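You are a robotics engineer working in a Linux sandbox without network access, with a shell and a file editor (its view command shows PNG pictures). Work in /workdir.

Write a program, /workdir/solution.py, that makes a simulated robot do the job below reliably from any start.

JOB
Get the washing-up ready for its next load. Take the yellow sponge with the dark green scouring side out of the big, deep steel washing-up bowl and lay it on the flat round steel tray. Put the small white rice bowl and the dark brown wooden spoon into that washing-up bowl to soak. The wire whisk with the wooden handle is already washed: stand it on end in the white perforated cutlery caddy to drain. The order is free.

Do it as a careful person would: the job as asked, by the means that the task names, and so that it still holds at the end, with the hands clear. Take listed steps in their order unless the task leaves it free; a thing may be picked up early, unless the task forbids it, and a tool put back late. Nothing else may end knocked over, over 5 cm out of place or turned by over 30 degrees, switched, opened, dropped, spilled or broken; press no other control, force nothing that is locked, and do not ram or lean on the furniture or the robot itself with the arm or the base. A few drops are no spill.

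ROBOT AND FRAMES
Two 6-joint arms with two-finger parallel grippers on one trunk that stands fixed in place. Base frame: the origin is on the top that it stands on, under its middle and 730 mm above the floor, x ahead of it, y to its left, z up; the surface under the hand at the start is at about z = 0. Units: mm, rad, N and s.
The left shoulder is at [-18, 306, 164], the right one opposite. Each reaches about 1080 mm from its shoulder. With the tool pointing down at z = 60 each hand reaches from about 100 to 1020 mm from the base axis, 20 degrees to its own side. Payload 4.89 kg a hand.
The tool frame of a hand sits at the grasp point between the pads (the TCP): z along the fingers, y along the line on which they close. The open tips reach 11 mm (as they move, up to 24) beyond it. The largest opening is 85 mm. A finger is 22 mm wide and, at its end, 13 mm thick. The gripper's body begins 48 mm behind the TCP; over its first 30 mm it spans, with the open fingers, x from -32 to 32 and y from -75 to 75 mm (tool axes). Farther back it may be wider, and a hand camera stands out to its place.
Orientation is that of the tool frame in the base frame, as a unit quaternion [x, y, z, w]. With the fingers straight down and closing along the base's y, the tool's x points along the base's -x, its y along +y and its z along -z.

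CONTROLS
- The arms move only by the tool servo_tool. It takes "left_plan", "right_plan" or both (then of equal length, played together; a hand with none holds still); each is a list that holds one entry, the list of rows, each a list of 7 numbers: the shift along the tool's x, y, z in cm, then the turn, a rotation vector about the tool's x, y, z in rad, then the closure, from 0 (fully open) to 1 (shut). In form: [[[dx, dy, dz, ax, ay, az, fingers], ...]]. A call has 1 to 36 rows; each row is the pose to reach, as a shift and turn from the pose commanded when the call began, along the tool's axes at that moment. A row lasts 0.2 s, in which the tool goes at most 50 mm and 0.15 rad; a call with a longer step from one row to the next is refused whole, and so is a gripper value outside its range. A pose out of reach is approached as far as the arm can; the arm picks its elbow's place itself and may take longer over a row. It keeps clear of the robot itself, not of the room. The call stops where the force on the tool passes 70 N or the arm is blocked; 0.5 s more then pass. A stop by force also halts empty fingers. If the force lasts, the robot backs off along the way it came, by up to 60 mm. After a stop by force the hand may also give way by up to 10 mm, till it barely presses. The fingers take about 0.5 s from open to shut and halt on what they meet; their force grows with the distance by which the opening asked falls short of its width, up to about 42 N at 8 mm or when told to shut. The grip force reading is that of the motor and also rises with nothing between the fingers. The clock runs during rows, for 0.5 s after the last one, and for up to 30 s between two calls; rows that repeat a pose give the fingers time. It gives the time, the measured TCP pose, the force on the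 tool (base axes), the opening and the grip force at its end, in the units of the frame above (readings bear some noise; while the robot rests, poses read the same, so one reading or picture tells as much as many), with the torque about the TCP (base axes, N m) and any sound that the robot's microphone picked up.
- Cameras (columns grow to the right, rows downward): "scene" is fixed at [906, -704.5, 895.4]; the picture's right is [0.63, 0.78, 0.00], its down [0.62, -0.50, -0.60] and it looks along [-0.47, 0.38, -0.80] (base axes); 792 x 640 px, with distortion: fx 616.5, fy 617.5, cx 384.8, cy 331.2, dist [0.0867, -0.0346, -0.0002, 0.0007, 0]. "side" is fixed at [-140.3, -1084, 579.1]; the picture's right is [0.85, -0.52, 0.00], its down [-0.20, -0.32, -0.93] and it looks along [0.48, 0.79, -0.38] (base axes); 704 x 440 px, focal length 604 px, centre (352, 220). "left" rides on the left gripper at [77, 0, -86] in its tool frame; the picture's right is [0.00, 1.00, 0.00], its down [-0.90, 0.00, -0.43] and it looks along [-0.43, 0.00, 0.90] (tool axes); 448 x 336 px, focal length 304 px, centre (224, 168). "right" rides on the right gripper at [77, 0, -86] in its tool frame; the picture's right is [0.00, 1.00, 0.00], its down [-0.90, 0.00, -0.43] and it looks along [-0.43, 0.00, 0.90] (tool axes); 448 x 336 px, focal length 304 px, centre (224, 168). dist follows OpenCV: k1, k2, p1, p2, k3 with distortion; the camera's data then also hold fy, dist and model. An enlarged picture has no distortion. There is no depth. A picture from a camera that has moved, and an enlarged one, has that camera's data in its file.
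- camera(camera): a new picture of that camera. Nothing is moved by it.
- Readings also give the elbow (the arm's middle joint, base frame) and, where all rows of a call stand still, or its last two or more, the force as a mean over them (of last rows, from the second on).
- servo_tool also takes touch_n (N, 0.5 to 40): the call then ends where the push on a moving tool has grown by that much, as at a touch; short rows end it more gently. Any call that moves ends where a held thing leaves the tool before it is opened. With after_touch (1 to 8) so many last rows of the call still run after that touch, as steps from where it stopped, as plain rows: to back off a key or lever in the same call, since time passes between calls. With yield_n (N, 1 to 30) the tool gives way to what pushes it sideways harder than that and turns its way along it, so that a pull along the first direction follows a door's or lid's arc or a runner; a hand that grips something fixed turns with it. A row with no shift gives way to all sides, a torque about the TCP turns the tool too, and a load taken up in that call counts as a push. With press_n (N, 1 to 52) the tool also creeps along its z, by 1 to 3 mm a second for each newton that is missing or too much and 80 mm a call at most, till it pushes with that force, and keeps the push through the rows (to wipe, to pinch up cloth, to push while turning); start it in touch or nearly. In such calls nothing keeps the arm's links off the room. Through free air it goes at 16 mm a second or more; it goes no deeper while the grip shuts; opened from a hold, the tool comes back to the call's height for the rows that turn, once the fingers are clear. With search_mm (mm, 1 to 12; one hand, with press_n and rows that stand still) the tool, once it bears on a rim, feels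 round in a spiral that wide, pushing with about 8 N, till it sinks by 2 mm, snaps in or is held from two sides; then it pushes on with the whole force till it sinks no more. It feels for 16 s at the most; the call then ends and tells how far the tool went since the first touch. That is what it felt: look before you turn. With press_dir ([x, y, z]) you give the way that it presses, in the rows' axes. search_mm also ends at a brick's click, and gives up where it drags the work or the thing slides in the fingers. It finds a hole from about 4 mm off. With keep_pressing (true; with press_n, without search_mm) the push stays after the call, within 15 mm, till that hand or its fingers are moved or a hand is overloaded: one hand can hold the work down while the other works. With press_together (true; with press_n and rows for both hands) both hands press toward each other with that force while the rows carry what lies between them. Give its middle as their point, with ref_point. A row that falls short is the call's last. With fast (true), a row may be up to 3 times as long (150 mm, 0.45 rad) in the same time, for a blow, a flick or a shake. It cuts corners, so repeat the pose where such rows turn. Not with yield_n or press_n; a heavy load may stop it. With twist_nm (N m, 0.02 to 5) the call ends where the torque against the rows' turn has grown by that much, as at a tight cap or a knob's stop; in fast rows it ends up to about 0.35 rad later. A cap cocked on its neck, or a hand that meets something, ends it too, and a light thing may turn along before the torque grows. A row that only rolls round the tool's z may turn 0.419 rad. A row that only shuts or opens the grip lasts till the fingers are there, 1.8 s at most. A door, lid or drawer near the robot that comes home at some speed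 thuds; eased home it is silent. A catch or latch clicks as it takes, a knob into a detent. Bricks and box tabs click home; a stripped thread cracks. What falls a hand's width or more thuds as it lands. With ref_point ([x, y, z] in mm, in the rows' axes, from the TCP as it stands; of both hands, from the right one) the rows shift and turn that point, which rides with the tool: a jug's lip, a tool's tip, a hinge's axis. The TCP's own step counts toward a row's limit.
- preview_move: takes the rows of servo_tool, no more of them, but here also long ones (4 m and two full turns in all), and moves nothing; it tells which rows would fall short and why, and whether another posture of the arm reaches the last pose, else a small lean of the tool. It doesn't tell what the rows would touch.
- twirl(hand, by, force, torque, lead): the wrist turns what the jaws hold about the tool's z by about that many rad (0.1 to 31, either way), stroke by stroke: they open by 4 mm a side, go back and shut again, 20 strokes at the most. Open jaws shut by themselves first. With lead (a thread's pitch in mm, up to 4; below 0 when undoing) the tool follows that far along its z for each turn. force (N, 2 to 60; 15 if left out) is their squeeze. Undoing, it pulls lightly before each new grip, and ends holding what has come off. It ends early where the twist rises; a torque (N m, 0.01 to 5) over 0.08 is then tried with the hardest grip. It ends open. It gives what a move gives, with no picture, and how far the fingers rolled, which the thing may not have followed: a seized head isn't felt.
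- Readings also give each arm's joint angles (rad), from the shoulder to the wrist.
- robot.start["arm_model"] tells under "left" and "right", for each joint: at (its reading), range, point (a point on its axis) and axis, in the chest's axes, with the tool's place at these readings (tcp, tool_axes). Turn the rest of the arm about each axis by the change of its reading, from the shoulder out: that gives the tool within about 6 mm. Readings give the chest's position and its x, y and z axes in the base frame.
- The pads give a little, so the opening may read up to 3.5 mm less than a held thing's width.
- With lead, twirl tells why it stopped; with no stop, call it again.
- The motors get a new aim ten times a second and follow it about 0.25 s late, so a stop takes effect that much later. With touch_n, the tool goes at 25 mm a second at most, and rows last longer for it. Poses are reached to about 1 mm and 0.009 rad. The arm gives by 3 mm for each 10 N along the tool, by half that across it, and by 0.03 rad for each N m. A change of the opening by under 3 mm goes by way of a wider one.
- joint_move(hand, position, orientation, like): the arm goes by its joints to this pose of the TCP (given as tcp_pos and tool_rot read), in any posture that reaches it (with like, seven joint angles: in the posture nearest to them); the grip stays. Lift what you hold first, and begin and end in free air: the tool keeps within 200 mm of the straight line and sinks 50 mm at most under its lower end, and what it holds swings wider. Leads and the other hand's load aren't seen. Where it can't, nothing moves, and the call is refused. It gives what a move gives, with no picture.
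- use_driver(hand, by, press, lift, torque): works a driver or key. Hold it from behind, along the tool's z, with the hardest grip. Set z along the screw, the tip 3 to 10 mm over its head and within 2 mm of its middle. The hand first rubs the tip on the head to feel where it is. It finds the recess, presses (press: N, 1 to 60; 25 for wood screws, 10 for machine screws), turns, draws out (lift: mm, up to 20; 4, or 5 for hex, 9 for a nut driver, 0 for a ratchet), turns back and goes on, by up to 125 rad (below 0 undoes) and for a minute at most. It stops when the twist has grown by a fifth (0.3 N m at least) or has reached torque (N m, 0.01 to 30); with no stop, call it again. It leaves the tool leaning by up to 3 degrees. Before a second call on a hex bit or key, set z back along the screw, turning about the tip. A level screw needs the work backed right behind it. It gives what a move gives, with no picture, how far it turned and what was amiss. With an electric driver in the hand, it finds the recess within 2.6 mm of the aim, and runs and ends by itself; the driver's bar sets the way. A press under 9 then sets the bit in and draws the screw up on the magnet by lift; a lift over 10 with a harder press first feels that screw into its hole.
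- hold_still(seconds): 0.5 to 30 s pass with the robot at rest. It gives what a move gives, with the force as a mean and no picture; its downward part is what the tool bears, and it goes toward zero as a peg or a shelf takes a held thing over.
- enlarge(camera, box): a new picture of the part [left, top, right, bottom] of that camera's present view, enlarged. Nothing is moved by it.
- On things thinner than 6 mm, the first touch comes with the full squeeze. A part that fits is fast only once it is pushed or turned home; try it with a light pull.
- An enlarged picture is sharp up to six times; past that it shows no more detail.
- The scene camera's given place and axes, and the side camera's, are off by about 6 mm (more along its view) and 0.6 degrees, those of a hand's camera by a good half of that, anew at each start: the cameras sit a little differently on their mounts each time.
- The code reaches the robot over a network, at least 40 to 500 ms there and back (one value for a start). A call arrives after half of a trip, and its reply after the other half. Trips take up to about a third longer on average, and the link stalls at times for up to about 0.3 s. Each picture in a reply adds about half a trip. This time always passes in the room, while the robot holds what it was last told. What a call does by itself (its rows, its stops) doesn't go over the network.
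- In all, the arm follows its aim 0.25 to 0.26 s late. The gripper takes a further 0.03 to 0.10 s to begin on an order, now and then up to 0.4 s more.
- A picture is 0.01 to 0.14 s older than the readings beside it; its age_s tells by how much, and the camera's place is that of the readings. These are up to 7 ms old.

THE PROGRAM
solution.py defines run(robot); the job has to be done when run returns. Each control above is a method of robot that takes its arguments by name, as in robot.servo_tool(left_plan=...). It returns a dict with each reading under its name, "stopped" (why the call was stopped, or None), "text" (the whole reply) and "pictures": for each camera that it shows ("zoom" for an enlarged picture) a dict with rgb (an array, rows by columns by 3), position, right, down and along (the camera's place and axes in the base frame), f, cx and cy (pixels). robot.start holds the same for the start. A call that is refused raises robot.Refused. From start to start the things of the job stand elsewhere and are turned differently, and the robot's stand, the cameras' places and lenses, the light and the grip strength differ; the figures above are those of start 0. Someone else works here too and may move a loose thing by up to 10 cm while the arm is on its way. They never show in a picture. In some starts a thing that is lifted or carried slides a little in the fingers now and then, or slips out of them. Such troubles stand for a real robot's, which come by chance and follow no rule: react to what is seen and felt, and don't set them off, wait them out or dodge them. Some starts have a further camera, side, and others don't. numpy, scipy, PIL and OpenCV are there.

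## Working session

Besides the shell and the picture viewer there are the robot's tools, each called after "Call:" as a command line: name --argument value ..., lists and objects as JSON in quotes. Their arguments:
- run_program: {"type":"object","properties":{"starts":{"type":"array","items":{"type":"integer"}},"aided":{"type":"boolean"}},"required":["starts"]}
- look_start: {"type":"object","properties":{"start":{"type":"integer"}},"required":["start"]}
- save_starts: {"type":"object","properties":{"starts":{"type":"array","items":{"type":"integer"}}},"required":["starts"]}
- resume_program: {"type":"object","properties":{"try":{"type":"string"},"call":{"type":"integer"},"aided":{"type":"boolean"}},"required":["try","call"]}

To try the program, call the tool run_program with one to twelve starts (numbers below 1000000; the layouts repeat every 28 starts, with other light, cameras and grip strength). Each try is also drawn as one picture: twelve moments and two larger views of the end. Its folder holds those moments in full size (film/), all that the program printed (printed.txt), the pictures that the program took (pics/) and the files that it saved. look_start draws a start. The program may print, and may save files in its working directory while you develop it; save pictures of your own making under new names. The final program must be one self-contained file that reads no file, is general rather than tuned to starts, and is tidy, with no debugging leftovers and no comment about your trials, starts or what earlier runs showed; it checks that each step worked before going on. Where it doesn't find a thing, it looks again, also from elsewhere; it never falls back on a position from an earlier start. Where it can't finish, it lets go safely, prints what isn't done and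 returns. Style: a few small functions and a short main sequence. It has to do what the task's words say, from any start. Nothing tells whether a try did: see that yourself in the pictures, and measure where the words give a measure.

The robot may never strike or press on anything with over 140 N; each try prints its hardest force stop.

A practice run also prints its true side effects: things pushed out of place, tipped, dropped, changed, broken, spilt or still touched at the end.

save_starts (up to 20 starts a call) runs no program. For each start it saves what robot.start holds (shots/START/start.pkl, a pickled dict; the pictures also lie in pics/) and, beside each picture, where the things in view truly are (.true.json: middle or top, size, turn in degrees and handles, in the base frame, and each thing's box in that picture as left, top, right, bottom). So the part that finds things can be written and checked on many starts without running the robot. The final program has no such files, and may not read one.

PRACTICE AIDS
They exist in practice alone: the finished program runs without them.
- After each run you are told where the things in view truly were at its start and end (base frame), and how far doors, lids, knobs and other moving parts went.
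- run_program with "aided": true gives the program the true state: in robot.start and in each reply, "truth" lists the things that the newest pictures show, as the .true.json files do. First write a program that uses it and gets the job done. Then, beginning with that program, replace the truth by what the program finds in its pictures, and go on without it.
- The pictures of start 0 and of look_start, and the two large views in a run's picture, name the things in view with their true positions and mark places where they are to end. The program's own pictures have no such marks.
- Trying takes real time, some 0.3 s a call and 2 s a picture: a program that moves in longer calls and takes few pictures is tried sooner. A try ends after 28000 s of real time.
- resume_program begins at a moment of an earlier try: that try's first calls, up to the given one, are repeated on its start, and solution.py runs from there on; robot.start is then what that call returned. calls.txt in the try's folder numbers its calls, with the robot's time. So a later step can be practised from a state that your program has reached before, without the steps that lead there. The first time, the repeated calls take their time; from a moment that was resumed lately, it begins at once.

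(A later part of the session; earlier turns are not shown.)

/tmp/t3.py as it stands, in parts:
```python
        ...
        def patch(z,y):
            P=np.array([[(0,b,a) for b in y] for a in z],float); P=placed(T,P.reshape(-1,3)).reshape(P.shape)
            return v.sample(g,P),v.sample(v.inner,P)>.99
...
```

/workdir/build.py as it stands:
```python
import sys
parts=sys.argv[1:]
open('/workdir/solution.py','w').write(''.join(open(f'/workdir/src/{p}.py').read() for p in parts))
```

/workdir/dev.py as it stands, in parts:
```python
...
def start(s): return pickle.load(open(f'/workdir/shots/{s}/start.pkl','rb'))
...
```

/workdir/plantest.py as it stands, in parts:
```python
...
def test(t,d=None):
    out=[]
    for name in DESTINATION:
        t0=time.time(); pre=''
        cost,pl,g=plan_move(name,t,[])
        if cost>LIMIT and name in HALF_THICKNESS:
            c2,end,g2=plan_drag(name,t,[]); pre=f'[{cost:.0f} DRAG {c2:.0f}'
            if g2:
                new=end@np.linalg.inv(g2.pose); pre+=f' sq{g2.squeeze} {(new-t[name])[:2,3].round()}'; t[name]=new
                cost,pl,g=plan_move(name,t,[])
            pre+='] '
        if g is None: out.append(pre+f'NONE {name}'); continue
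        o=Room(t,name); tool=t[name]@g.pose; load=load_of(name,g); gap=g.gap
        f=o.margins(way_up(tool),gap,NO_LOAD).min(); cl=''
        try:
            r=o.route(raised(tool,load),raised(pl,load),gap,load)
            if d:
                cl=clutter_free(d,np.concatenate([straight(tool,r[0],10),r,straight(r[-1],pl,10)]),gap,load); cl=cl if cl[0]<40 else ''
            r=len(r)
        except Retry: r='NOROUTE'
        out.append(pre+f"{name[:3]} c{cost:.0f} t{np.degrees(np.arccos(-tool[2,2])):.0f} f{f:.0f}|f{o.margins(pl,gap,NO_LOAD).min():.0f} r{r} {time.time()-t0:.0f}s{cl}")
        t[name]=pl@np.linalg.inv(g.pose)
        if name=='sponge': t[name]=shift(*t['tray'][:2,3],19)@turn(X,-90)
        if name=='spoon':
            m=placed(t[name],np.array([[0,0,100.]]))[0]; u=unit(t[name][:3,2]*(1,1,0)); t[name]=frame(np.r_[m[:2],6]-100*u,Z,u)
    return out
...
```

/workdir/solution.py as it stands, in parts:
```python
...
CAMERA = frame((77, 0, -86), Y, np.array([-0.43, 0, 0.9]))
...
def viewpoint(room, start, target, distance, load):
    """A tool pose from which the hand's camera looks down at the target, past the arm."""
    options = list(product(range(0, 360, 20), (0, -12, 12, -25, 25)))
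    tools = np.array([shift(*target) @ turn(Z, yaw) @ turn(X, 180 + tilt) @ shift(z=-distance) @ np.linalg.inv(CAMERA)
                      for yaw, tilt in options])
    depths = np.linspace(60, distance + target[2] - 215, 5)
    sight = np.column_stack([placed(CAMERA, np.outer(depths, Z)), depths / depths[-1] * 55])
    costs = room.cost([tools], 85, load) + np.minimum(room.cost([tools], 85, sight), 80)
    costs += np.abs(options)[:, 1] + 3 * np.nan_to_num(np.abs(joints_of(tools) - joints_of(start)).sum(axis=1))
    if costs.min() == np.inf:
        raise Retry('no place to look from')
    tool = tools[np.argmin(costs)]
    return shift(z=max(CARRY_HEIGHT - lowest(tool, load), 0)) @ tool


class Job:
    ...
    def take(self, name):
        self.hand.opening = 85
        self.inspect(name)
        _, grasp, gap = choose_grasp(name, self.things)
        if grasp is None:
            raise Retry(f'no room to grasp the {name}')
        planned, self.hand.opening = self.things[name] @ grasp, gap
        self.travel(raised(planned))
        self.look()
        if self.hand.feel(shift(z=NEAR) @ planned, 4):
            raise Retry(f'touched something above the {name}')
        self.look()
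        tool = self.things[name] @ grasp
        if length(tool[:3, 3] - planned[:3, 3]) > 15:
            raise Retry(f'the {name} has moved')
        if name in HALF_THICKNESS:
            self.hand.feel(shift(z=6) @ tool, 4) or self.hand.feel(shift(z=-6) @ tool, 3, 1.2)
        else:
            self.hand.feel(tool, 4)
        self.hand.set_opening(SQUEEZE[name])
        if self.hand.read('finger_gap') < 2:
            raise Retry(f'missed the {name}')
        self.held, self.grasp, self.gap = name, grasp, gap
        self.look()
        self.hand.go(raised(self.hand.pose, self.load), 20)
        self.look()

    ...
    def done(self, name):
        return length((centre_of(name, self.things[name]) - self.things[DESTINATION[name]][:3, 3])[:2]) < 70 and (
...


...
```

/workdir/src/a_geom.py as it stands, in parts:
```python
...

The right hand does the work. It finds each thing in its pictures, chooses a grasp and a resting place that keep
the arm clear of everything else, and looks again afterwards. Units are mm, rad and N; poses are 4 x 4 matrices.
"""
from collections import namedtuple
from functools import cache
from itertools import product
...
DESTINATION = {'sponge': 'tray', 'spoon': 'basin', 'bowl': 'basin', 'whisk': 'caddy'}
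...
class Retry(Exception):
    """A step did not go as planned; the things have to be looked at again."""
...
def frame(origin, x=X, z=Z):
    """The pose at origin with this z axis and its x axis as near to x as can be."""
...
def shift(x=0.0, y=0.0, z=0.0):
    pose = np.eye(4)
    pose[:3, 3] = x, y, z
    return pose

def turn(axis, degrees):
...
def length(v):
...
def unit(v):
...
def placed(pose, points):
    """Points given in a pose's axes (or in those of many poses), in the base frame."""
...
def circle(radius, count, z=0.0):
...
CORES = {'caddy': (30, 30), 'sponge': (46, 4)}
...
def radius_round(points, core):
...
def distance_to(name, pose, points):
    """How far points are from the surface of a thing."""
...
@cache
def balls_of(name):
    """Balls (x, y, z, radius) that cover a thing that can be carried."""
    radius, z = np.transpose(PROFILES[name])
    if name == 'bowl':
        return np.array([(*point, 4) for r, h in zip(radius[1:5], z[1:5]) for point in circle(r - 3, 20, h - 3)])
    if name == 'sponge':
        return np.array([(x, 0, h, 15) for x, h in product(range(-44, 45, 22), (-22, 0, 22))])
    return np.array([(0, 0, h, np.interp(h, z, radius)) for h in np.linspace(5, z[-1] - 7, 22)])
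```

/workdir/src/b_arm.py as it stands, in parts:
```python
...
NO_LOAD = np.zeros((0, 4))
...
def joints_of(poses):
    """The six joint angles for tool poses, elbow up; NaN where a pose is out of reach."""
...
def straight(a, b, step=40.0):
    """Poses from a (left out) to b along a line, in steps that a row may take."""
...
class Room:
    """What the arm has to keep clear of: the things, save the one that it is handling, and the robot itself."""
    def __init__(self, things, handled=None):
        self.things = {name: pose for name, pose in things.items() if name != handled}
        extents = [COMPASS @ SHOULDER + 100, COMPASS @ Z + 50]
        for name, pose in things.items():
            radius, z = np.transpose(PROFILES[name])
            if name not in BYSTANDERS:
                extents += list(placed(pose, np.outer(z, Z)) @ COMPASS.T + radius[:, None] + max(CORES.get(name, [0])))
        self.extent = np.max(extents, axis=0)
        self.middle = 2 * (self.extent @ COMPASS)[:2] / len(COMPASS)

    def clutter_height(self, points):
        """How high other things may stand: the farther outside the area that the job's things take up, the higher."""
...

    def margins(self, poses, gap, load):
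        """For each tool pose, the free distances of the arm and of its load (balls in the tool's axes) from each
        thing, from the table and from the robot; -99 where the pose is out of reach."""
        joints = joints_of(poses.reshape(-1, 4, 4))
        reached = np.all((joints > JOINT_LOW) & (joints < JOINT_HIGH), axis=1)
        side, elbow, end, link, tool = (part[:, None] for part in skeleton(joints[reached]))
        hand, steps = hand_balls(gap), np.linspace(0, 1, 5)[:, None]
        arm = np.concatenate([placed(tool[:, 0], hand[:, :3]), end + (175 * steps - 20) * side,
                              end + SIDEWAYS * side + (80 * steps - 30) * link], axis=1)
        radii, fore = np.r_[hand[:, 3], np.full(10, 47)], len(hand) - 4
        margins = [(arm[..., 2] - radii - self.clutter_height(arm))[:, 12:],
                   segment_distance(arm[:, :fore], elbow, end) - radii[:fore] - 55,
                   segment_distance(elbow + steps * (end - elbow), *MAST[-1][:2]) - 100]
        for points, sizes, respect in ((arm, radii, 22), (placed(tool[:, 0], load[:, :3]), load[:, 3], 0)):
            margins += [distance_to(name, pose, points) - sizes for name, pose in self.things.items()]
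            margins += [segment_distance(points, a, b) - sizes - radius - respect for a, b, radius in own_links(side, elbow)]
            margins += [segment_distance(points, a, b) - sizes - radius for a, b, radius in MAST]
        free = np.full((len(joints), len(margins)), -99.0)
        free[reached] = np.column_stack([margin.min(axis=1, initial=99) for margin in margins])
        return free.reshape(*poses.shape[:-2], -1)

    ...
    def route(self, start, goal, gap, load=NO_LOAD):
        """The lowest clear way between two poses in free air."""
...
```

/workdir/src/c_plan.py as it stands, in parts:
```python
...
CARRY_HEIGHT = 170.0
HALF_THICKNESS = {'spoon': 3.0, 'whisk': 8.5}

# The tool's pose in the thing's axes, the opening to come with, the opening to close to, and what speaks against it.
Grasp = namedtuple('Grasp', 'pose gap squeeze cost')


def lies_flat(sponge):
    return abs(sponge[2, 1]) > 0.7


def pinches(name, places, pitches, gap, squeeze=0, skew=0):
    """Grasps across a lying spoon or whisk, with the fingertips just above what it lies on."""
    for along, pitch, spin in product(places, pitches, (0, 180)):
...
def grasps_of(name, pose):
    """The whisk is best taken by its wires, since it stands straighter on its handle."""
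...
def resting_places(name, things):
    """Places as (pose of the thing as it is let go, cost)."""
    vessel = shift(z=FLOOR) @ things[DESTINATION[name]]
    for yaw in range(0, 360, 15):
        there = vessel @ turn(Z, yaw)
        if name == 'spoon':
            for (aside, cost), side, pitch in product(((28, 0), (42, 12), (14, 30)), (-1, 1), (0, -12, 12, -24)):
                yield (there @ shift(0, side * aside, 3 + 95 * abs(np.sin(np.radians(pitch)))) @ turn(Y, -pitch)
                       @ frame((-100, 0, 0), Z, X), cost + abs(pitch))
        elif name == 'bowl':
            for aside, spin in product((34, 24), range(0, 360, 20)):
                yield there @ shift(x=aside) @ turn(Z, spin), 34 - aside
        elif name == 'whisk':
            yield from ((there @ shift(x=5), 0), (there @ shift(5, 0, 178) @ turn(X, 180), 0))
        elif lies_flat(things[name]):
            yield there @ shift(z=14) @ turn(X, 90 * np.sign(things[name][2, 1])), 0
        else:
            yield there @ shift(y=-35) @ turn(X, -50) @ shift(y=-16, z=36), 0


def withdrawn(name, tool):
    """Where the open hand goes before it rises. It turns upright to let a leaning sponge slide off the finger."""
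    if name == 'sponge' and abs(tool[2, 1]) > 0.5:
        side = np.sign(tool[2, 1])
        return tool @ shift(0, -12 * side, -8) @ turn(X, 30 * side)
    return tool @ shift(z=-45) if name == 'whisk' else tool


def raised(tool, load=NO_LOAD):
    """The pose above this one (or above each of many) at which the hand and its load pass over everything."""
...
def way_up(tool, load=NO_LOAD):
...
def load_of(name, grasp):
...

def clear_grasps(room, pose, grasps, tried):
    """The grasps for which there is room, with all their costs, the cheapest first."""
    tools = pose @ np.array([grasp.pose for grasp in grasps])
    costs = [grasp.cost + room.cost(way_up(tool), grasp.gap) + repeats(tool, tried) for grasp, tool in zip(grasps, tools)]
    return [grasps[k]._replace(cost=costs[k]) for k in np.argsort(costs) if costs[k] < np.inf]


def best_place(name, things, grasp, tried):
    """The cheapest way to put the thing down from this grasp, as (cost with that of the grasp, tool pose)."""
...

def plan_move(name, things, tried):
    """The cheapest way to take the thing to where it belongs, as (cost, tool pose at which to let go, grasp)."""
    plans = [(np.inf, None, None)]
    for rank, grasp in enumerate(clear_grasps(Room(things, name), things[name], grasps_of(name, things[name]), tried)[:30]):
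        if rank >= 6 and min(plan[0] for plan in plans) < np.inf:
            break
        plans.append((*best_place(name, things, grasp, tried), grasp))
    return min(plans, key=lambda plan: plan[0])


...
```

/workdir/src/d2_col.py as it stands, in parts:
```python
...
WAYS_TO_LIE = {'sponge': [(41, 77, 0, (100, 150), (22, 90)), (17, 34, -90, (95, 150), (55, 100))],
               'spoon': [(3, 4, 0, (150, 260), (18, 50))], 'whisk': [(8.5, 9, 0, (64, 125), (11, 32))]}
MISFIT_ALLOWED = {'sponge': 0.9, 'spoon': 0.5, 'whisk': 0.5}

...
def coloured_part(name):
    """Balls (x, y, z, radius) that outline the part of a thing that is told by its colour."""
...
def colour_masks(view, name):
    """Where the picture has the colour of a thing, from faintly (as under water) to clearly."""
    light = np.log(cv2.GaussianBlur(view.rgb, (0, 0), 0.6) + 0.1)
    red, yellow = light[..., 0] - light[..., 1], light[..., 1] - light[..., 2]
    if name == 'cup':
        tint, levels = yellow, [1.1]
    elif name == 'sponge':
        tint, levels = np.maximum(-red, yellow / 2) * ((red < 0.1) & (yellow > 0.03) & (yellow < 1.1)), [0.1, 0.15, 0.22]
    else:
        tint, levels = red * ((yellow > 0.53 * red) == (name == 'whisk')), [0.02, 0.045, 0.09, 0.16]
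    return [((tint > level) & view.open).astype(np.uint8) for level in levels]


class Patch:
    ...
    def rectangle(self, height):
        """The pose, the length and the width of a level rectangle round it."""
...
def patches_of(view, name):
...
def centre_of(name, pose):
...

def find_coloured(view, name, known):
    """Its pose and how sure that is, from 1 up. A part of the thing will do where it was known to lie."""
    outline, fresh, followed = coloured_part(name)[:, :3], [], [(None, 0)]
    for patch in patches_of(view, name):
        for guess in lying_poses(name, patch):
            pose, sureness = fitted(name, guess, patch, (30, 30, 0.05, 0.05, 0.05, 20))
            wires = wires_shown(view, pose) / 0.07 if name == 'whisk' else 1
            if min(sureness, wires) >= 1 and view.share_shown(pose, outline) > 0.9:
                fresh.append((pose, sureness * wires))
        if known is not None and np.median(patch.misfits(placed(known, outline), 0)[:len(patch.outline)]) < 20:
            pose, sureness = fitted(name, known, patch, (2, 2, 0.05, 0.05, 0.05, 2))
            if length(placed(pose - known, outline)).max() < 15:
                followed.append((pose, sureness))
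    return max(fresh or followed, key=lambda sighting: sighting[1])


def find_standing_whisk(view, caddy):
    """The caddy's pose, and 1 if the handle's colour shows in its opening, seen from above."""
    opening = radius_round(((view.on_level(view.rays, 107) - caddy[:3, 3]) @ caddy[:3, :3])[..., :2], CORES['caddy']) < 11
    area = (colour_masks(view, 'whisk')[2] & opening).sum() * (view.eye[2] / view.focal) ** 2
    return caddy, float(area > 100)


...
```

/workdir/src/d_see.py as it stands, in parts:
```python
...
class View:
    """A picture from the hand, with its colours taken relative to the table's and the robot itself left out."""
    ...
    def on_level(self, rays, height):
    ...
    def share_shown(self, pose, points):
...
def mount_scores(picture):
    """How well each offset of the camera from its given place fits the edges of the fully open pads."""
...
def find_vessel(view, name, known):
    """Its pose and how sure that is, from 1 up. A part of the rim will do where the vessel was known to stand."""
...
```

View /tmp/m.png

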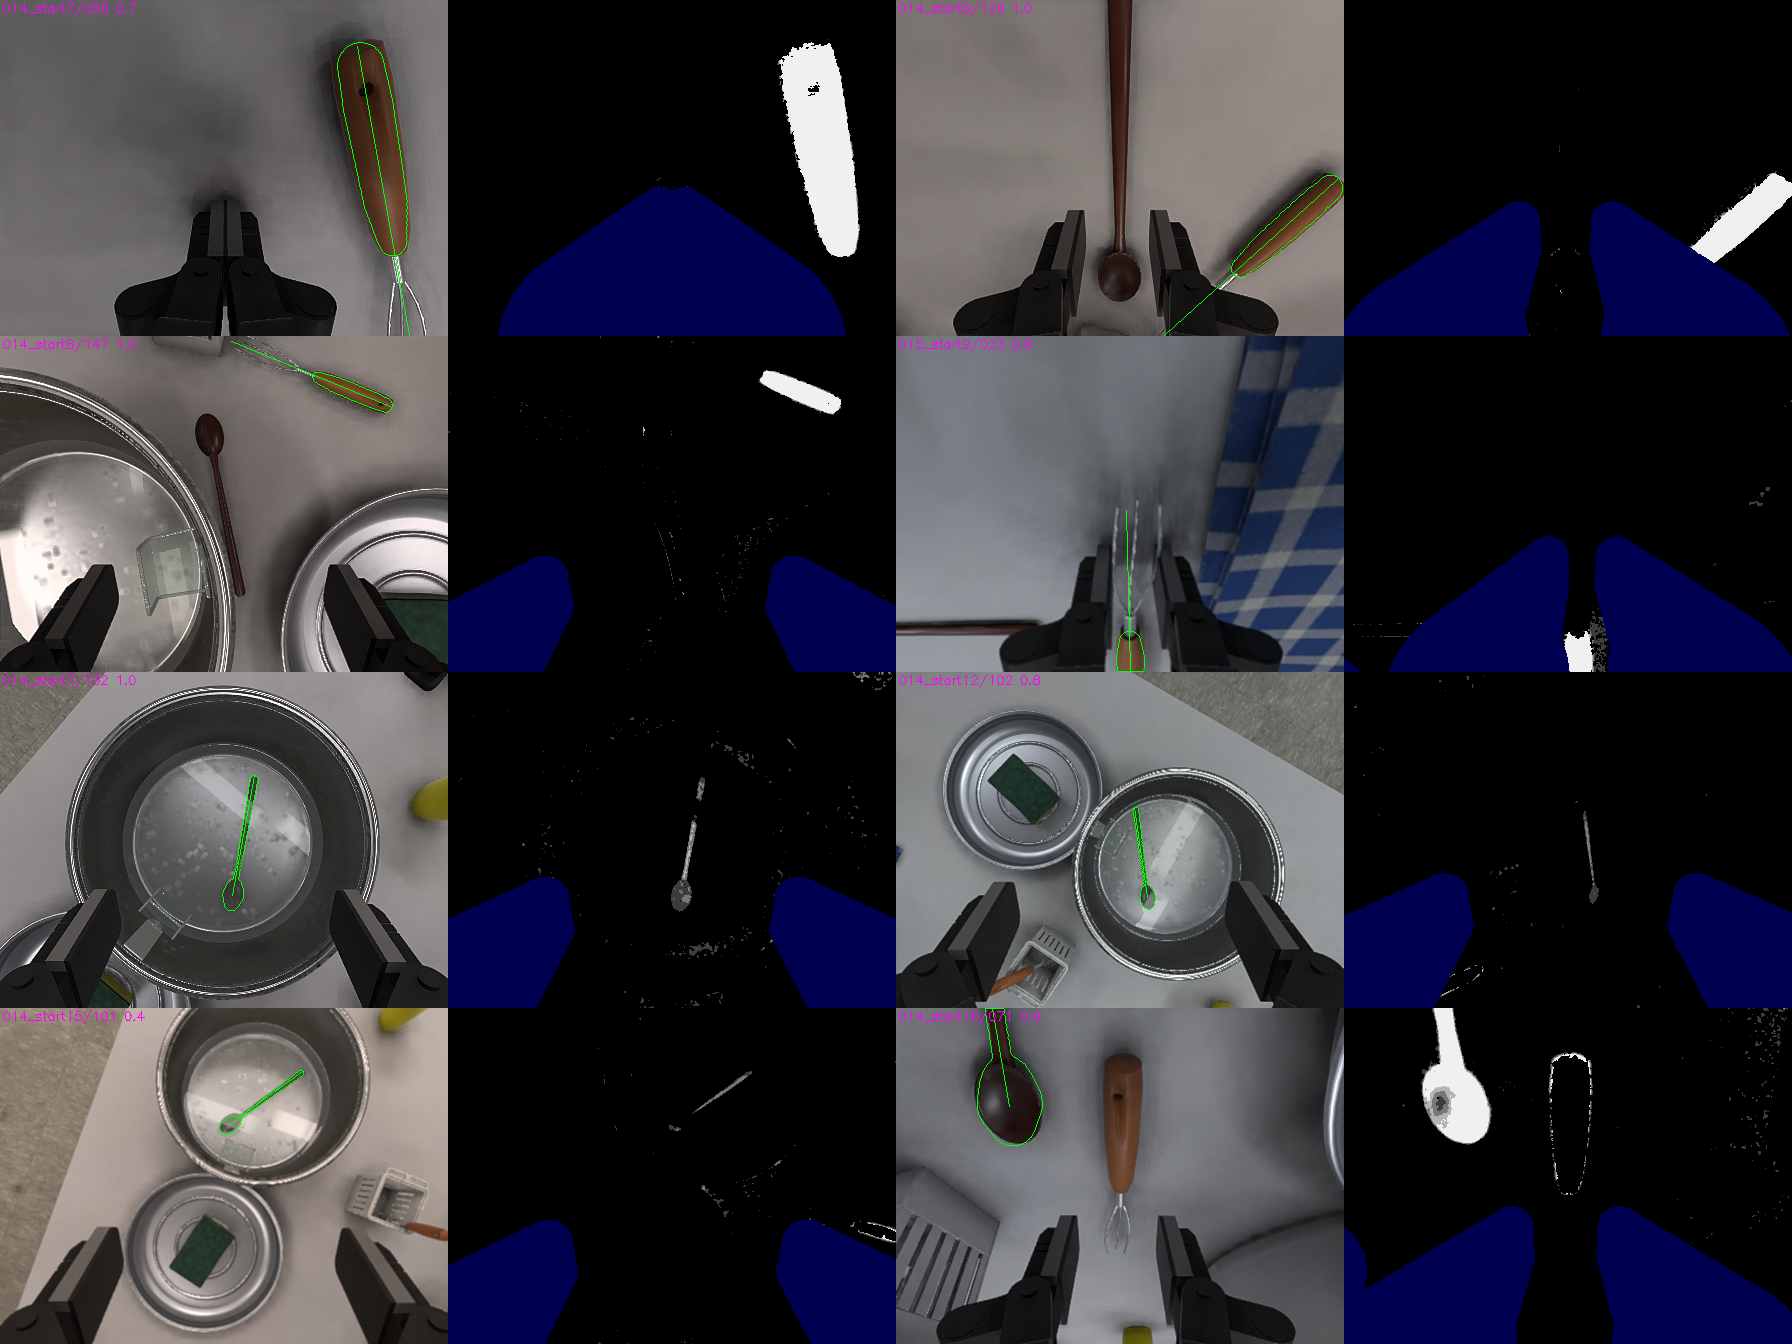

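```bash
cd /workdir; export OMP_NUM_THREADS=1 OPENBLAS_NUM_THREADS=1; python3 - <<'E'
s=open('src/a_geom.py').read()
s=s.replace("from collections import namedtuple\n","from collections import Counter, namedtuple\nfrom contextlib import suppress\n")
s=s.replace('''@cache
def balls_of''','''def stands(whisk):
    return abs(whisk[2, 2]) > 0.7


def lies_flat(sponge):
    return abs(sponge[2, 1]) > 0.7


@cache
def balls_of''')
open('src/a_geom.py','w').write(s)

s=open('src/b_arm.py').read()
s=s.replace("""        self.things = {name: pose for name, pose in things.items() if name != handled}
""","""        self.things = {'standing whisk' if name == 'whisk' and stands(pose) else name: pose
                       for name, pose in things.items() if name != handled}
""")
s=s.replace('''    def margins(self''','''    def meets(self, points, radius):
        """For each of these balls, whether it reaches into a thing."""
        return sum((distance_to(name, pose, points) < radius for name, pose in self.things.items()), points[..., 0] * 0) > 0

    def margins(self''')
open('src/b_arm.py','w').write(s)

s=open('src/c_plan.py').read()
s=s.replace('''def lies_flat(sponge):
    return abs(sponge[2, 1]) > 0.7


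''','')
s=s.replace("""            yield from ((there @ shift(x=5), 0), (there @ shift(5, 0, 178) @ turn(X, 180), 0))""","""            for end in (np.eye(4), shift(z=178) @ turn(X, 180)):
                yield there @ shift(x=WHISK_SAG) @ end, abs(yaw % 90 - 45) / 6""")
s=s.replace("HALF_THICKNESS = {","WHISK_SAG = 8.0\nHALF_THICKNESS = {")
s=s.replace('''def clear_grasps(room, pose, grasps, tried):''','''def snags(room, name, pose):
    """The cost of lifting a thing that lies partly under another's rim."""
    balls = balls_of(name)
    return 90 * room.meets(placed(pose, balls[:, :3]) + np.arange(15, 150, 4)[:, None, None] * Z, balls[:, 3] - 1).any()


def clear_grasps(room, pose, grasps, tried):''')
a=s.index('def plan_move')
s=s[:a]+'''def plan_carry(name, things, tried):
    """The cheapest way to take the thing to where it belongs, as (cost, tool pose at which to let go, grasp)."""
    room, plans = Room(things, name), [NO_PLAN]
    for rank, grasp in enumerate(clear_grasps(room, things[name], grasps_of(name, things[name]), tried)[:30]):
        if rank >= 6 and cheapest(plans) is not NO_PLAN:
            break
        cost, place = best_place(name, things, grasp, tried)
        plans.append(Plan(cost + snags(room, name, things[name]), grasp, place))
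    return cheapest(plans)


def plan_drag(name, things, tried):
    """The cheapest way to slide a hemmed-in spoon or whisk to where it can be taken.
    The fingers may stand askew for it; they then close only so far that they do not twist it."""
    room, pose, grasps = Room(things, name), things[name], []
    places = {along: abs(along - 90) / 5 for along in range(15, 140 if name == 'spoon' else 80, 20)}
    for skew in (0, -20, 20, -40, 40):
        squeeze = {'spoon': 4, 'whisk': 13}[name] + abs(skew) // 2
        grasps += pinches(name, places, {pitch: (abs(pitch) + abs(skew)) / 2 for pitch in range(-48, 49, 16)},
                          squeeze + 22, squeeze, skew)
    grasps, plans = clear_grasps(room, pose, grasps, tried)[:20], [NO_PLAN]
    for move in np.vstack([circle(60, 12), circle(110, 12)]):
        goal, lengthwise = shift(*move) @ pose, abs(unit(move) @ pose[:3, 2])
        outside = room.clutter_height(placed(goal, balls_of(name)[:, :3]) + 0.5 * move).max()
        for then in clear_grasps(room, goal, grasps_of(name, goal), [])[:1]:
            rest = then.cost + snags(room, name, goal) + length(move) / 6 + 3 * outside
            for grasp in grasps:
                slide = np.linspace(pose, goal, 6)[1:] @ grasp.pose
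                cost = room.cost(slide, grasp.gap, load_of(name, grasp)) + room.cost(way_up(slide[-1]), grasp.gap)
                plans.append(Plan(cost + grasp.cost + rest + grasp.squeeze * lengthwise, grasp, slide[-1]))
    return cheapest(plans)
'''
s=s.replace('''"""The cheapest way to take the thing to where it belongs, as (cost, tool pose at which to let go, grasp)."""''','''"""The cheapest way to take the thing to where it belongs."""''')
s=s.replace('''Grasp = namedtuple('Grasp', 'pose gap squeeze cost')
''','''Grasp = namedtuple('Grasp', 'pose gap squeeze cost')
# What speaks against it, the grasp, and the tool's pose at which to let go.
Plan = namedtuple('Plan', 'cost grasp end')
NO_PLAN = Plan(np.inf, None, None)


def cheapest(plans):
    return min(plans, key=lambda plan: plan.cost)
''')
open('src/c_plan.py','w').write(s)

s=open('src/d2_col.py').read()
s=s.replace("[0.02, 0.045, 0.09, 0.16]","[0.02, 0.045, 0.09, 0.16, 0.26]").replace("(150, 260), (18, 50)","(110, 260), (18, 50)").replace("'spoon': 0.5, 'whisk': 0.5}","'spoon': 0.7, 'whisk': 0.7}")
a=s.index('def find_standing_whisk')
s=s[:a]+'''def handle_shows_in(view, caddy):
    """Whether the view looks down into the caddy and the whisk's handle shows in its opening."""
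    rim = ((view.on_level(view.rays, 107) - caddy[:3, 3]) @ caddy[:3, :3])[..., :2]
    handle = colour_masks(view, 'whisk')[2] & (radius_round(rim, CORES['caddy']) < 11)
    return unit(view.eye - caddy[:3, 3])[2] > 0.96 and handle.sum() * (view.eye[2] / view.focal) ** 2 > 100


def find(view, name, things):
    """Where the view shows a thing, and how sure that is; less than 1 does not count."""
    if name in RIMS:
        return find_vessel(view, name, things.get(name))
    if name == 'cup':
        boxes = (patch.rectangle(70) for patch in patches_of(view, name) if patch.whole)
        return surest([(pose, 2 * wide / long) for pose, long, wide in boxes if 55 < wide < long < 170])
    if name == 'whisk' and 'caddy' in things and handle_shows_in(view, things['caddy']):
        return things['caddy'], np.inf
    return find_coloured(view, name, things.get(name))
'''
s=s.replace("outline, fresh, followed = coloured_part(name)[:, :3], [], [(None, 0)]","outline, fresh, followed = coloured_part(name)[:, :3], [], []")
s=s.replace("    return max(fresh or followed, key=lambda sighting: sighting[1])","    return surest(fresh or followed)")
s=s.replace("def find_coloured(",'''def surest(sightings):
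    return max(sightings, key=lambda sighting: sighting[1], default=(None, 0))


def find_coloured(''')
open('src/d2_col.py','w').write(s)
E
cat > src/e_hand.py <<'E'


# ---------------------------------------------------------------- moving the hand

class Hand:
    """One arm, with its latest readings."""

    def __init__(self, robot, side):
        self.robot, self.side, self.state, self.opening = robot, side, robot.start, 85

    def read(self, name):
        return self.state[f'{self.side}_{name}']

    @property
    def pose(self):
        pose = shift(*self.read('tcp_pos'))
        pose[:3, :3] = Rotation.from_quat(self.read('tool_rot')).as_matrix()
        return pose

    def holds_something(self):
        return self.read('finger_gap') > self.opening + 1.2

    def play(self, steps, **stops):
        """One call: poses in the tool's own axes. Returns why it stopped early, or None."""
        steps = np.asarray(steps)
        rows = np.column_stack([steps[:, :3, 3] / 10, Rotation.from_matrix(steps[:, :3, :3]).as_rotvec(),
                                np.full(len(steps), 1 - self.opening / 85)])
        try:
            self.state = self.robot.servo_tool(**{f'{self.side}_plan': [rows.tolist()]}, **stops)
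        except self.robot.Refused as refusal:
            raise Retry(f'a move was refused: {refusal}') from refusal
        return self.state['stopped']

    def follow(self, poses):
        """Go through the poses in free air."""
        for part in np.array_split(poses, len(poses) // 34 + 1):
            stopped = self.play(np.linalg.inv(self.pose) @ np.concatenate([part, part[-1:]]))
            if stopped or length(self.pose[:3, 3] - part[-1, :3, 3]) > 12:
                raise Retry(stopped or 'the arm did not arrive')

    def go(self, goal, step=20.0):
        self.follow(straight(self.pose, goal, step))

    def feel(self, goal, force=4, step=5.0):
        """Go gently toward the goal. Returns whether something stopped the hand on the way."""
        poses = straight(self.pose, goal, step)
        return any(self.play(np.linalg.inv(self.pose) @ part, touch_n=force)
                   for part in np.array_split(poses, len(poses) // 36 + 1))

    def set_opening(self, opening):
        self.opening = opening
        self.play([np.eye(4)] * 3)
E
cat > src/f_job.py <<'E'


# ---------------------------------------------------------------- looking round

LEFT_OUT_OF_THE_WAY = frame((330, 560, 480), -X, -Z)
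# Points of the table to look at, and from how far, that together show all that the right arm can work on.
LOOKOUTS = [(600, -450, 600), (400, -640, 560), (290, -380, 540), (90, -170, 500), (320, -110, 520), (470, 100, 580),
            (620, -130, 560)]
VIEW_DISTANCE = {'basin': 450, 'tray': 410, 'caddy': 370, 'bowl': 360, 'sponge': 320, 'spoon': 320, 'whisk': 330}


def viewpoint(room, start, target, distance, points):
    """A tool pose from which the camera looks down at the target past the arm, and at the points past the things."""
    options = list(product(range(0, 360, 20), (0, -12, 12, -25, 25)))
    eyes = np.array([shift(*target) @ turn(Z, yaw) @ turn(X, 180 + tilt) @ shift(z=-distance) for yaw, tilt in options])
    tools, depths = eyes @ np.linalg.inv(CAMERA), np.linspace(60, distance + target[2] - 215, 5)
    cone = np.column_stack([placed(CAMERA, np.outer(depths, Z)), depths / depths[-1] * 55])
    lines = points + np.linspace(0.05, 0.5, 40)[:, None, None, None] * (eyes[:, None, :3, 3] - points)
    costs = room.cost([tools], 85) + np.minimum(room.cost([tools], 85, cone), 80) + np.abs(options)[:, 1]
    costs += 150 * room.meets(lines, 5).any(axis=0).mean(axis=1)
    costs += 3 * np.nan_to_num(np.abs(joints_of(tools) - joints_of(start)).sum(axis=1))
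    if costs.min() == np.inf:
        raise Retry('no place to look from')
    return tools[np.argmin(costs)]


class Observer:
    """Keeps track of where the things are, with the right hand's camera."""

    def __init__(self, robot, hand):
        self.robot, self.hand = robot, hand
        self.things, self.unconfirmed, self.area = {}, set(), None
        self.mount_votes = mount_scores(robot.start['pictures']['right'])

    def snap(self):
        picture = self.robot.camera(camera='right')['pictures']['right']
        if self.hand.opening == 85:
            self.mount_votes += mount_scores(picture)
        return picture

    def snap_of(self, target, distance, name=None):
        room, self.hand.opening = Room(self.things), 85
        points = placed(self.things[name], balls_of(name)[:, :3]) if name in HALF_THICKNESS else np.array([target])
        goal = viewpoint(Room(self.things, name), self.hand.pose, target, distance, points)
        self.hand.follow(room.route(self.hand.pose, goal, 85))
        return self.snap()

    def view_of(self, picture):
        return View(picture, MOUNT_ERRORS[self.mount_votes.argmax()], self.hand.read('finger_gap'))

    def recognise(self, views, names):
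        """Note where these things show; what lies far from the area of the job is not part of it."""
        for name in names:
            sightings = [(pose, sureness) for pose, sureness in (find(view, name, self.things) for view in views)
                         if sureness >= 1 and not (self.area and self.area.clutter_height(centre_of(name, pose)) > 135)]
            if sightings:
                self.things[name] = surest(sightings)[0]
                self.unconfirmed.discard(name)

    def survey(self):
        pictures = []
        for x, y, distance in LOOKOUTS:
            with suppress(Retry):
                pictures.append(self.snap_of((x, y, 0), distance))
        views = [self.view_of(picture) for picture in pictures]
        self.recognise(views, [*RIMS, 'cup'])
        self.area = Room(self.things) if len(self.things) > 4 else None
        self.recognise(views, WAYS_TO_LIE)

    def lookouts_for(self, name, spacing=200):
        """Where it should be, then where it belongs, then everywhere else, nearest first."""
        known = [other for other in (name, DESTINATION.get(name)) if other in self.things]
        spots = [(centre_of(other, self.things[other]), VIEW_DISTANCE[name], other) for other in known]
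        grid = np.array(list(product(range(-100, 800, spacing), range(-750, 150, spacing), [0.0])))
        grid[:, :2] += np.random.uniform(0, spacing, 2)
        grid = grid[self.area.clutter_height(grid) < 135] if self.area else grid
        nearest_first = sorted(grid, key=lambda point: length(point - spots[0][0]) if spots else 0)
        return spots + [(point, 450, None) for point in nearest_first]

    def locate(self, name):
        """Look at a thing afresh, and for it if it is not where it should be."""
        self.unconfirmed.add(name)
        for lookout in self.lookouts_for(name):
            with suppress(Retry):
                self.recognise([self.view_of(self.snap_of(*lookout))], [other for other in VIEW_DISTANCE if not self.is_done(other)])
            if name not in self.unconfirmed:
                return
        raise Retry(f'the {name} is nowhere to be seen')

    def confirm(self, name):
        """From where the hand is, check that the thing lies as it did, and note more exactly how."""
        view, before = self.view_of(self.snap()), self.things[name]
        outline = coloured_part(name)[:, :3] if name in WAYS_TO_LIE else circle(66, 40, 60)
        pose, sureness = find(view, name, self.things)
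        if sureness >= 1:
            self.things[name] = pose
        if (length(placed(pose - before, outline)).max() > 15 if sureness >= 1 else view.share_shown(before, outline) > 0.3):
            raise Retry(f'the {name} has moved')

    def is_done(self, name):
        if name in self.unconfirmed or not {name, DESTINATION.get(name)} <= self.things.keys():
            return False
        pose, vessel = self.things[name], self.things[DESTINATION[name]]
        if name == 'whisk':
            return stands(pose)
        inside = length((placed(pose, balls_of(name)[:, :3]) - vessel[:3, 3])[:, :2]).max() < (125 if name == 'sponge' else 150)
        return inside and (name != 'sponge' or lies_flat(pose))


# ---------------------------------------------------------------- the steps of the job

class Worker:
    """Moves the things with the right hand."""

    def __init__(self, hand, observer):
        self.hand, self.observer, self.things = hand, observer, observer.things
        self.held, self.grasp, self.taken_at, self.tried = None, None, None, []

    def rise(self):
        self.hand.go(raised(self.hand.pose, load_of(self.held, self.grasp) if self.held else NO_LOAD))

    def hover_over(self, tool):
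        load = load_of(self.held, self.grasp) if self.held else NO_LOAD
        self.hand.follow(Room(self.things, self.held).route(self.hand.pose, raised(tool, load), self.grasp.gap, load))

    def lower_to(self, tool):
        if self.hand.feel(tool):
            raise Retry('something stopped the hand on its way down')

    def close_on(self, name, grasp):
        self.grasp, self.hand.opening = grasp, grasp.gap
        self.tried.append(self.things[name] @ grasp.pose)
        self.hover_over(self.things[name] @ grasp.pose)
        self.lower_to(shift(z=55) @ self.things[name] @ grasp.pose)
        self.observer.confirm(name)
        tool = self.things[name] @ grasp.pose
        self.lower_to(shift(z=9) @ tool)
        self.hand.feel(shift(z=-6 if name in HALF_THICKNESS else 0) @ tool, 3, 1.2)
        self.hand.set_opening(grasp.squeeze)

    def take(self, name, grasp):
        self.close_on(name, grasp)
        if not self.hand.holds_something():
            raise Retry(f'the fingers missed the {name}')
        if name in HALF_THICKNESS:
            self.observer.confirm(name)
        self.held, self.taken_at = name, self.hand.pose
        self.observer.unconfirmed.add(name)
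        self.rise()

    def set_down(self, tool):
        """Lower the held thing till it bears on something. Returns whether it does."""
        return self.hand.feel(shift(z=12) @ tool) or self.hand.feel(shift(z=-14) @ tool, 2, 1.5)

    def put(self, place):
        name = self.held
        self.tried.append(place)
        self.hover_over(place)
        self.lower_to(shift(z=35) @ place)
        bears = self.set_down(place)
        if not self.hand.holds_something() or (name == 'whisk' and not bears):
            raise Retry(f'the {name} did not come to rest in the {DESTINATION[name]}')
        self.let_go()
        if name == 'whisk':
            self.things[name] = self.things['caddy']

    def let_go(self):
        name, self.held = self.held, None
        self.things[name] = self.hand.pose @ np.linalg.inv(self.grasp.pose)
        self.hand.set_opening(max(self.grasp.gap, 75 * (name == 'sponge')))
        self.hand.go(withdrawn(name, self.hand.pose), 10)
        self.rise()

    def drag(self, name, grasp, end):
        move = shift(*(end - self.things[name] @ grasp.pose)[:3, 3])
        self.close_on(name, grasp)
        self.hand.go(shift(z=2) @ self.hand.pose)
        self.hand.feel(move @ self.hand.pose, 6)
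        self.things[name] = move @ self.things[name]
        self.recover()

    def recover(self):
        """Put back what the hand still holds, or note where it was lost; then open the hand and lift it clear."""
        if self.held:
            self.hand.set_opening(self.grasp.squeeze)
        if self.held and self.hand.holds_something():
            with suppress(Retry):
                self.rise()
                self.hover_over(self.taken_at)
            self.set_down(shift(z=(self.taken_at - self.hand.pose)[2, 3]) @ self.hand.pose)
            self.hand.set_opening(self.grasp.gap)
        if self.held:
            self.things[self.held] = shift(*(self.hand.pose - self.taken_at)[:2, 3]) @ self.things[self.held]
        self.held = None
        if self.grasp and self.hand.opening < self.grasp.gap:
            self.hand.set_opening(self.grasp.gap)
        self.rise()

    def advance(self, name, attempt):
        """One go at a thing: carry it to its place, or first slide it clear if it is awkward to take."""
        if name not in self.observer.unconfirmed:
            self.observer.locate(DESTINATION[name])
        self.observer.locate(name)
        if self.observer.is_done(name):
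            return
        plan = plan_carry(name, self.things, self.tried)
        if name in HALF_THICKNESS and plan.cost > AWKWARD[name] + 15 * attempt:
            sliding = plan_drag(name, self.things, self.tried)
            if sliding.cost + AWKWARD[name] / 2 < plan.cost:
                return self.drag(name, sliding.grasp, sliding.end)
        if plan is NO_PLAN:
            raise Retry(f'there is no room to move the {name}')
        self.take(name, plan.grasp)
        self.put(plan.end)
        self.observer.locate(name)


AWKWARD = {'spoon': 90, 'whisk': 65}


def run(robot):
    hand, attempts = Hand(robot, 'right'), Counter()
    observer = Observer(robot, hand)
    worker = Worker(hand, observer)
    with suppress(Retry):
        Hand(robot, 'left').go(LEFT_OUT_OF_THE_WAY, 40)
    observer.survey()
    while todo := [name for name in DESTINATION if not observer.is_done(name) and attempts[name] < 12]:
        name = min(todo, key=lambda name: attempts[name] // 4)
        try:
            worker.advance(name, attempts[name])
        except Retry as trouble:
            print(f'{name}: {trouble}')
            with suppress(Retry):
                worker.recover()
        attempts[name] += 1
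    with suppress(Retry):
        hand.go(shift(z=100) @ hand.pose)
    left_over = [name for name in DESTINATION if not observer.is_done(name)]
    print('Not done: ' + ', '.join(left_over) if left_over else 'All done.')
E
cat > src/shim_log.py <<'E'


import json,time as _time
LOG=open('log.txt','w',buffering=1); RECORD=open('looks.jsonl','w',buffering=1)
def log(*a): print(*a,file=LOG)
_play=Hand.play
def _logged(self,steps,**k):
    r=_play(self,steps,**k); log('  ',self.state['time'],len(steps),k or '',self.read('tcp_pos'),'F',self.read('contact_force'),'gap',self.read('finger_gap'),self.read('gripper_force'),(r or '')[:90],[l for l in self.state['text'].split('\n') if 'sound' in l or 'heard' in l] or ''); return r
Hand.play=_logged
def brief(name,p): return f"{centre_of(name,p).round().astype(int).tolist()} yaw {np.degrees(np.arctan2(*p[1::-1,2 if name in HALF_THICKNESS else 0])):.0f}"
_find=find; PIC=[0]
def find(view,name,things):
    p,s=_find(view,name,things)
    if s>=1 or name in WANT: log(f'      see {name} {s:.1f}',brief(name,p) if p is not None else '')
    return p,s
WANT=set()
_snap=Observer.snap
def snap(self):
    p=_snap(self); PIC[0]+=1; log(f'    PIC {PIC[0]}',np.round(p['position']),'mount',MOUNT_ERRORS[self.mount_votes.argmax()])
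    print(json.dumps(dict(gap=self.hand.read('finger_gap'),mount=MOUNT_ERRORS[self.mount_votes.argmax()].tolist(),things={k:v.round(3).tolist() for k,v in self.things.items()})),file=RECORD)
    return p
Observer.snap=snap
def _wrap(cls,fn):
    f=getattr(cls,fn)
    def g(self,*a):
        log('==',fn,*[x for x in a if isinstance(x,(str,int))])
        if fn in('locate','confirm'): WANT.clear(); WANT.add(a[0])
        try: return f(self,*a)
        except Retry as e: log('!! RETRY in',fn,e); raise
    setattr(cls,fn,g)
for _f in ('locate','confirm'): _wrap(Observer,_f)
for _f in ('advance','take','put','drag','recover'): _wrap(Worker,_f)
def _plan(f):
    def g(name,things,tried):
        t=_time.process_time(); p=f(name,things,tried)
        log('  PLAN',f.__name__,name,f'{p.cost:.0f}',p.grasp and (p.grasp.pose[:3,3].round().tolist(),p.grasp[1:3],round(float(p.grasp.cost)),'tilt',round(np.degrees(np.arccos(-(things[name]@p.grasp.pose)[2,2]))),p.end[:3,3].round().tolist()),f'{_time.process_time()-t:.1f}s'); return p
    return g
plan_carry=_plan(plan_carry); plan_drag=_plan(plan_drag)
E
cat > mk.sh <<'E'
#!/bin/sh
cd /workdir; python3 build.py a_geom b_arm c_plan d_see d2_col e_hand f_job "$@"; python3 -m py_compile solution.py
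E
chmod +x mk.sh; ./mk.sh shim_log; sed -i 's/cost,pl,g=plan_move(name,t,\[\])/cost,g,pl=plan_carry(name,t,[])/g; s/c2,end,g2=plan_drag/c2,g2,end=plan_drag/; s/if cost>LIMIT and name in HALF_THICKNESS:/if name in HALF_THICKNESS and cost>{"spoon":90,"whisk":65}[name]:/; s/^    return t$/    t["cup"]=shift(*t["basin"][:3,3]+(-195,-243,0))\n    return t/' plantest.py; python3 plantest.py 3 4 7 10 13 15 17 21
```

```text
3 spo c16 t0 f24|f26 r18 0s ; spo c67 t24 f28|f17 r13 2s ; bow c48 t10 f27|f12 r32 2s ; [160 DRAG 30 sq13 [-30. -52.]] whi c31 t25 f24|f22 r39 5s(39, 'measuring jug')
4 spo c13 t0 f28|f22 r22 0s ; [inf DRAG 71 sq24 [52. 30.]] spo c59 t12 f23|f19 r13 9s ; bow c47 t10 f41|f12 r19 2s ; whi c11 t35 f33|f23 r22 0s
7 spo c14 t0 f24|f27 r19 0s ; spo c42 t0 f38|f15 r11 1s ; bow c50 t10 f44|f12 r20 2s ; whi c65 t0 f20|f29 r24 0s
10 spo c14 t0 f24|f27 r19 0s ; spo c44 t0 f38|f24 r14 2s ; bow c46 t10 f54|f12 r12 2s ; [166 DRAG 85 sq13 [-55.  95.]] whi c89 t15 f2|f12 r22 5s
13 spo c14 t0 f24|f27 r19 0s ; [inf DRAG 70 sq4 [110.   0.]] spo c49 t12 f25|f26 r12 8s ; bow c47 t10 f54|f12 r15 2s ; whi c38 t25 f9|f20 r30 0s
15 spo c15 t0 f24|f25 r18 0s ; spo c48 t0 f14|f15 r13 1s ; bow c48 t10 f67|f12 r30 2s ; [88 DRAG 68 sq13 [-55.  95.]] whi c23 t25 f28|f34 r22 5s
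17 spo c14 t0 f24|f27 r19 0s ; [inf DRAG 141 sq14 [-30.  52.]] spo c120 t36 f11|f29 r21 8s ; bow c48 t10 f67|f12 r30 2s ; whi c20 t25 f36|f34 r23 0s
21 spo c13 t0 f24|f18 r25 0s ; spo c45 t0 f19|f24 r11 1s ; bow c48 t10 f67|f12 r15 2s ; [163 DRAG 26 sq13 [ 30. -52.]] whi c32 t25 f16|f20 r23 6s
```

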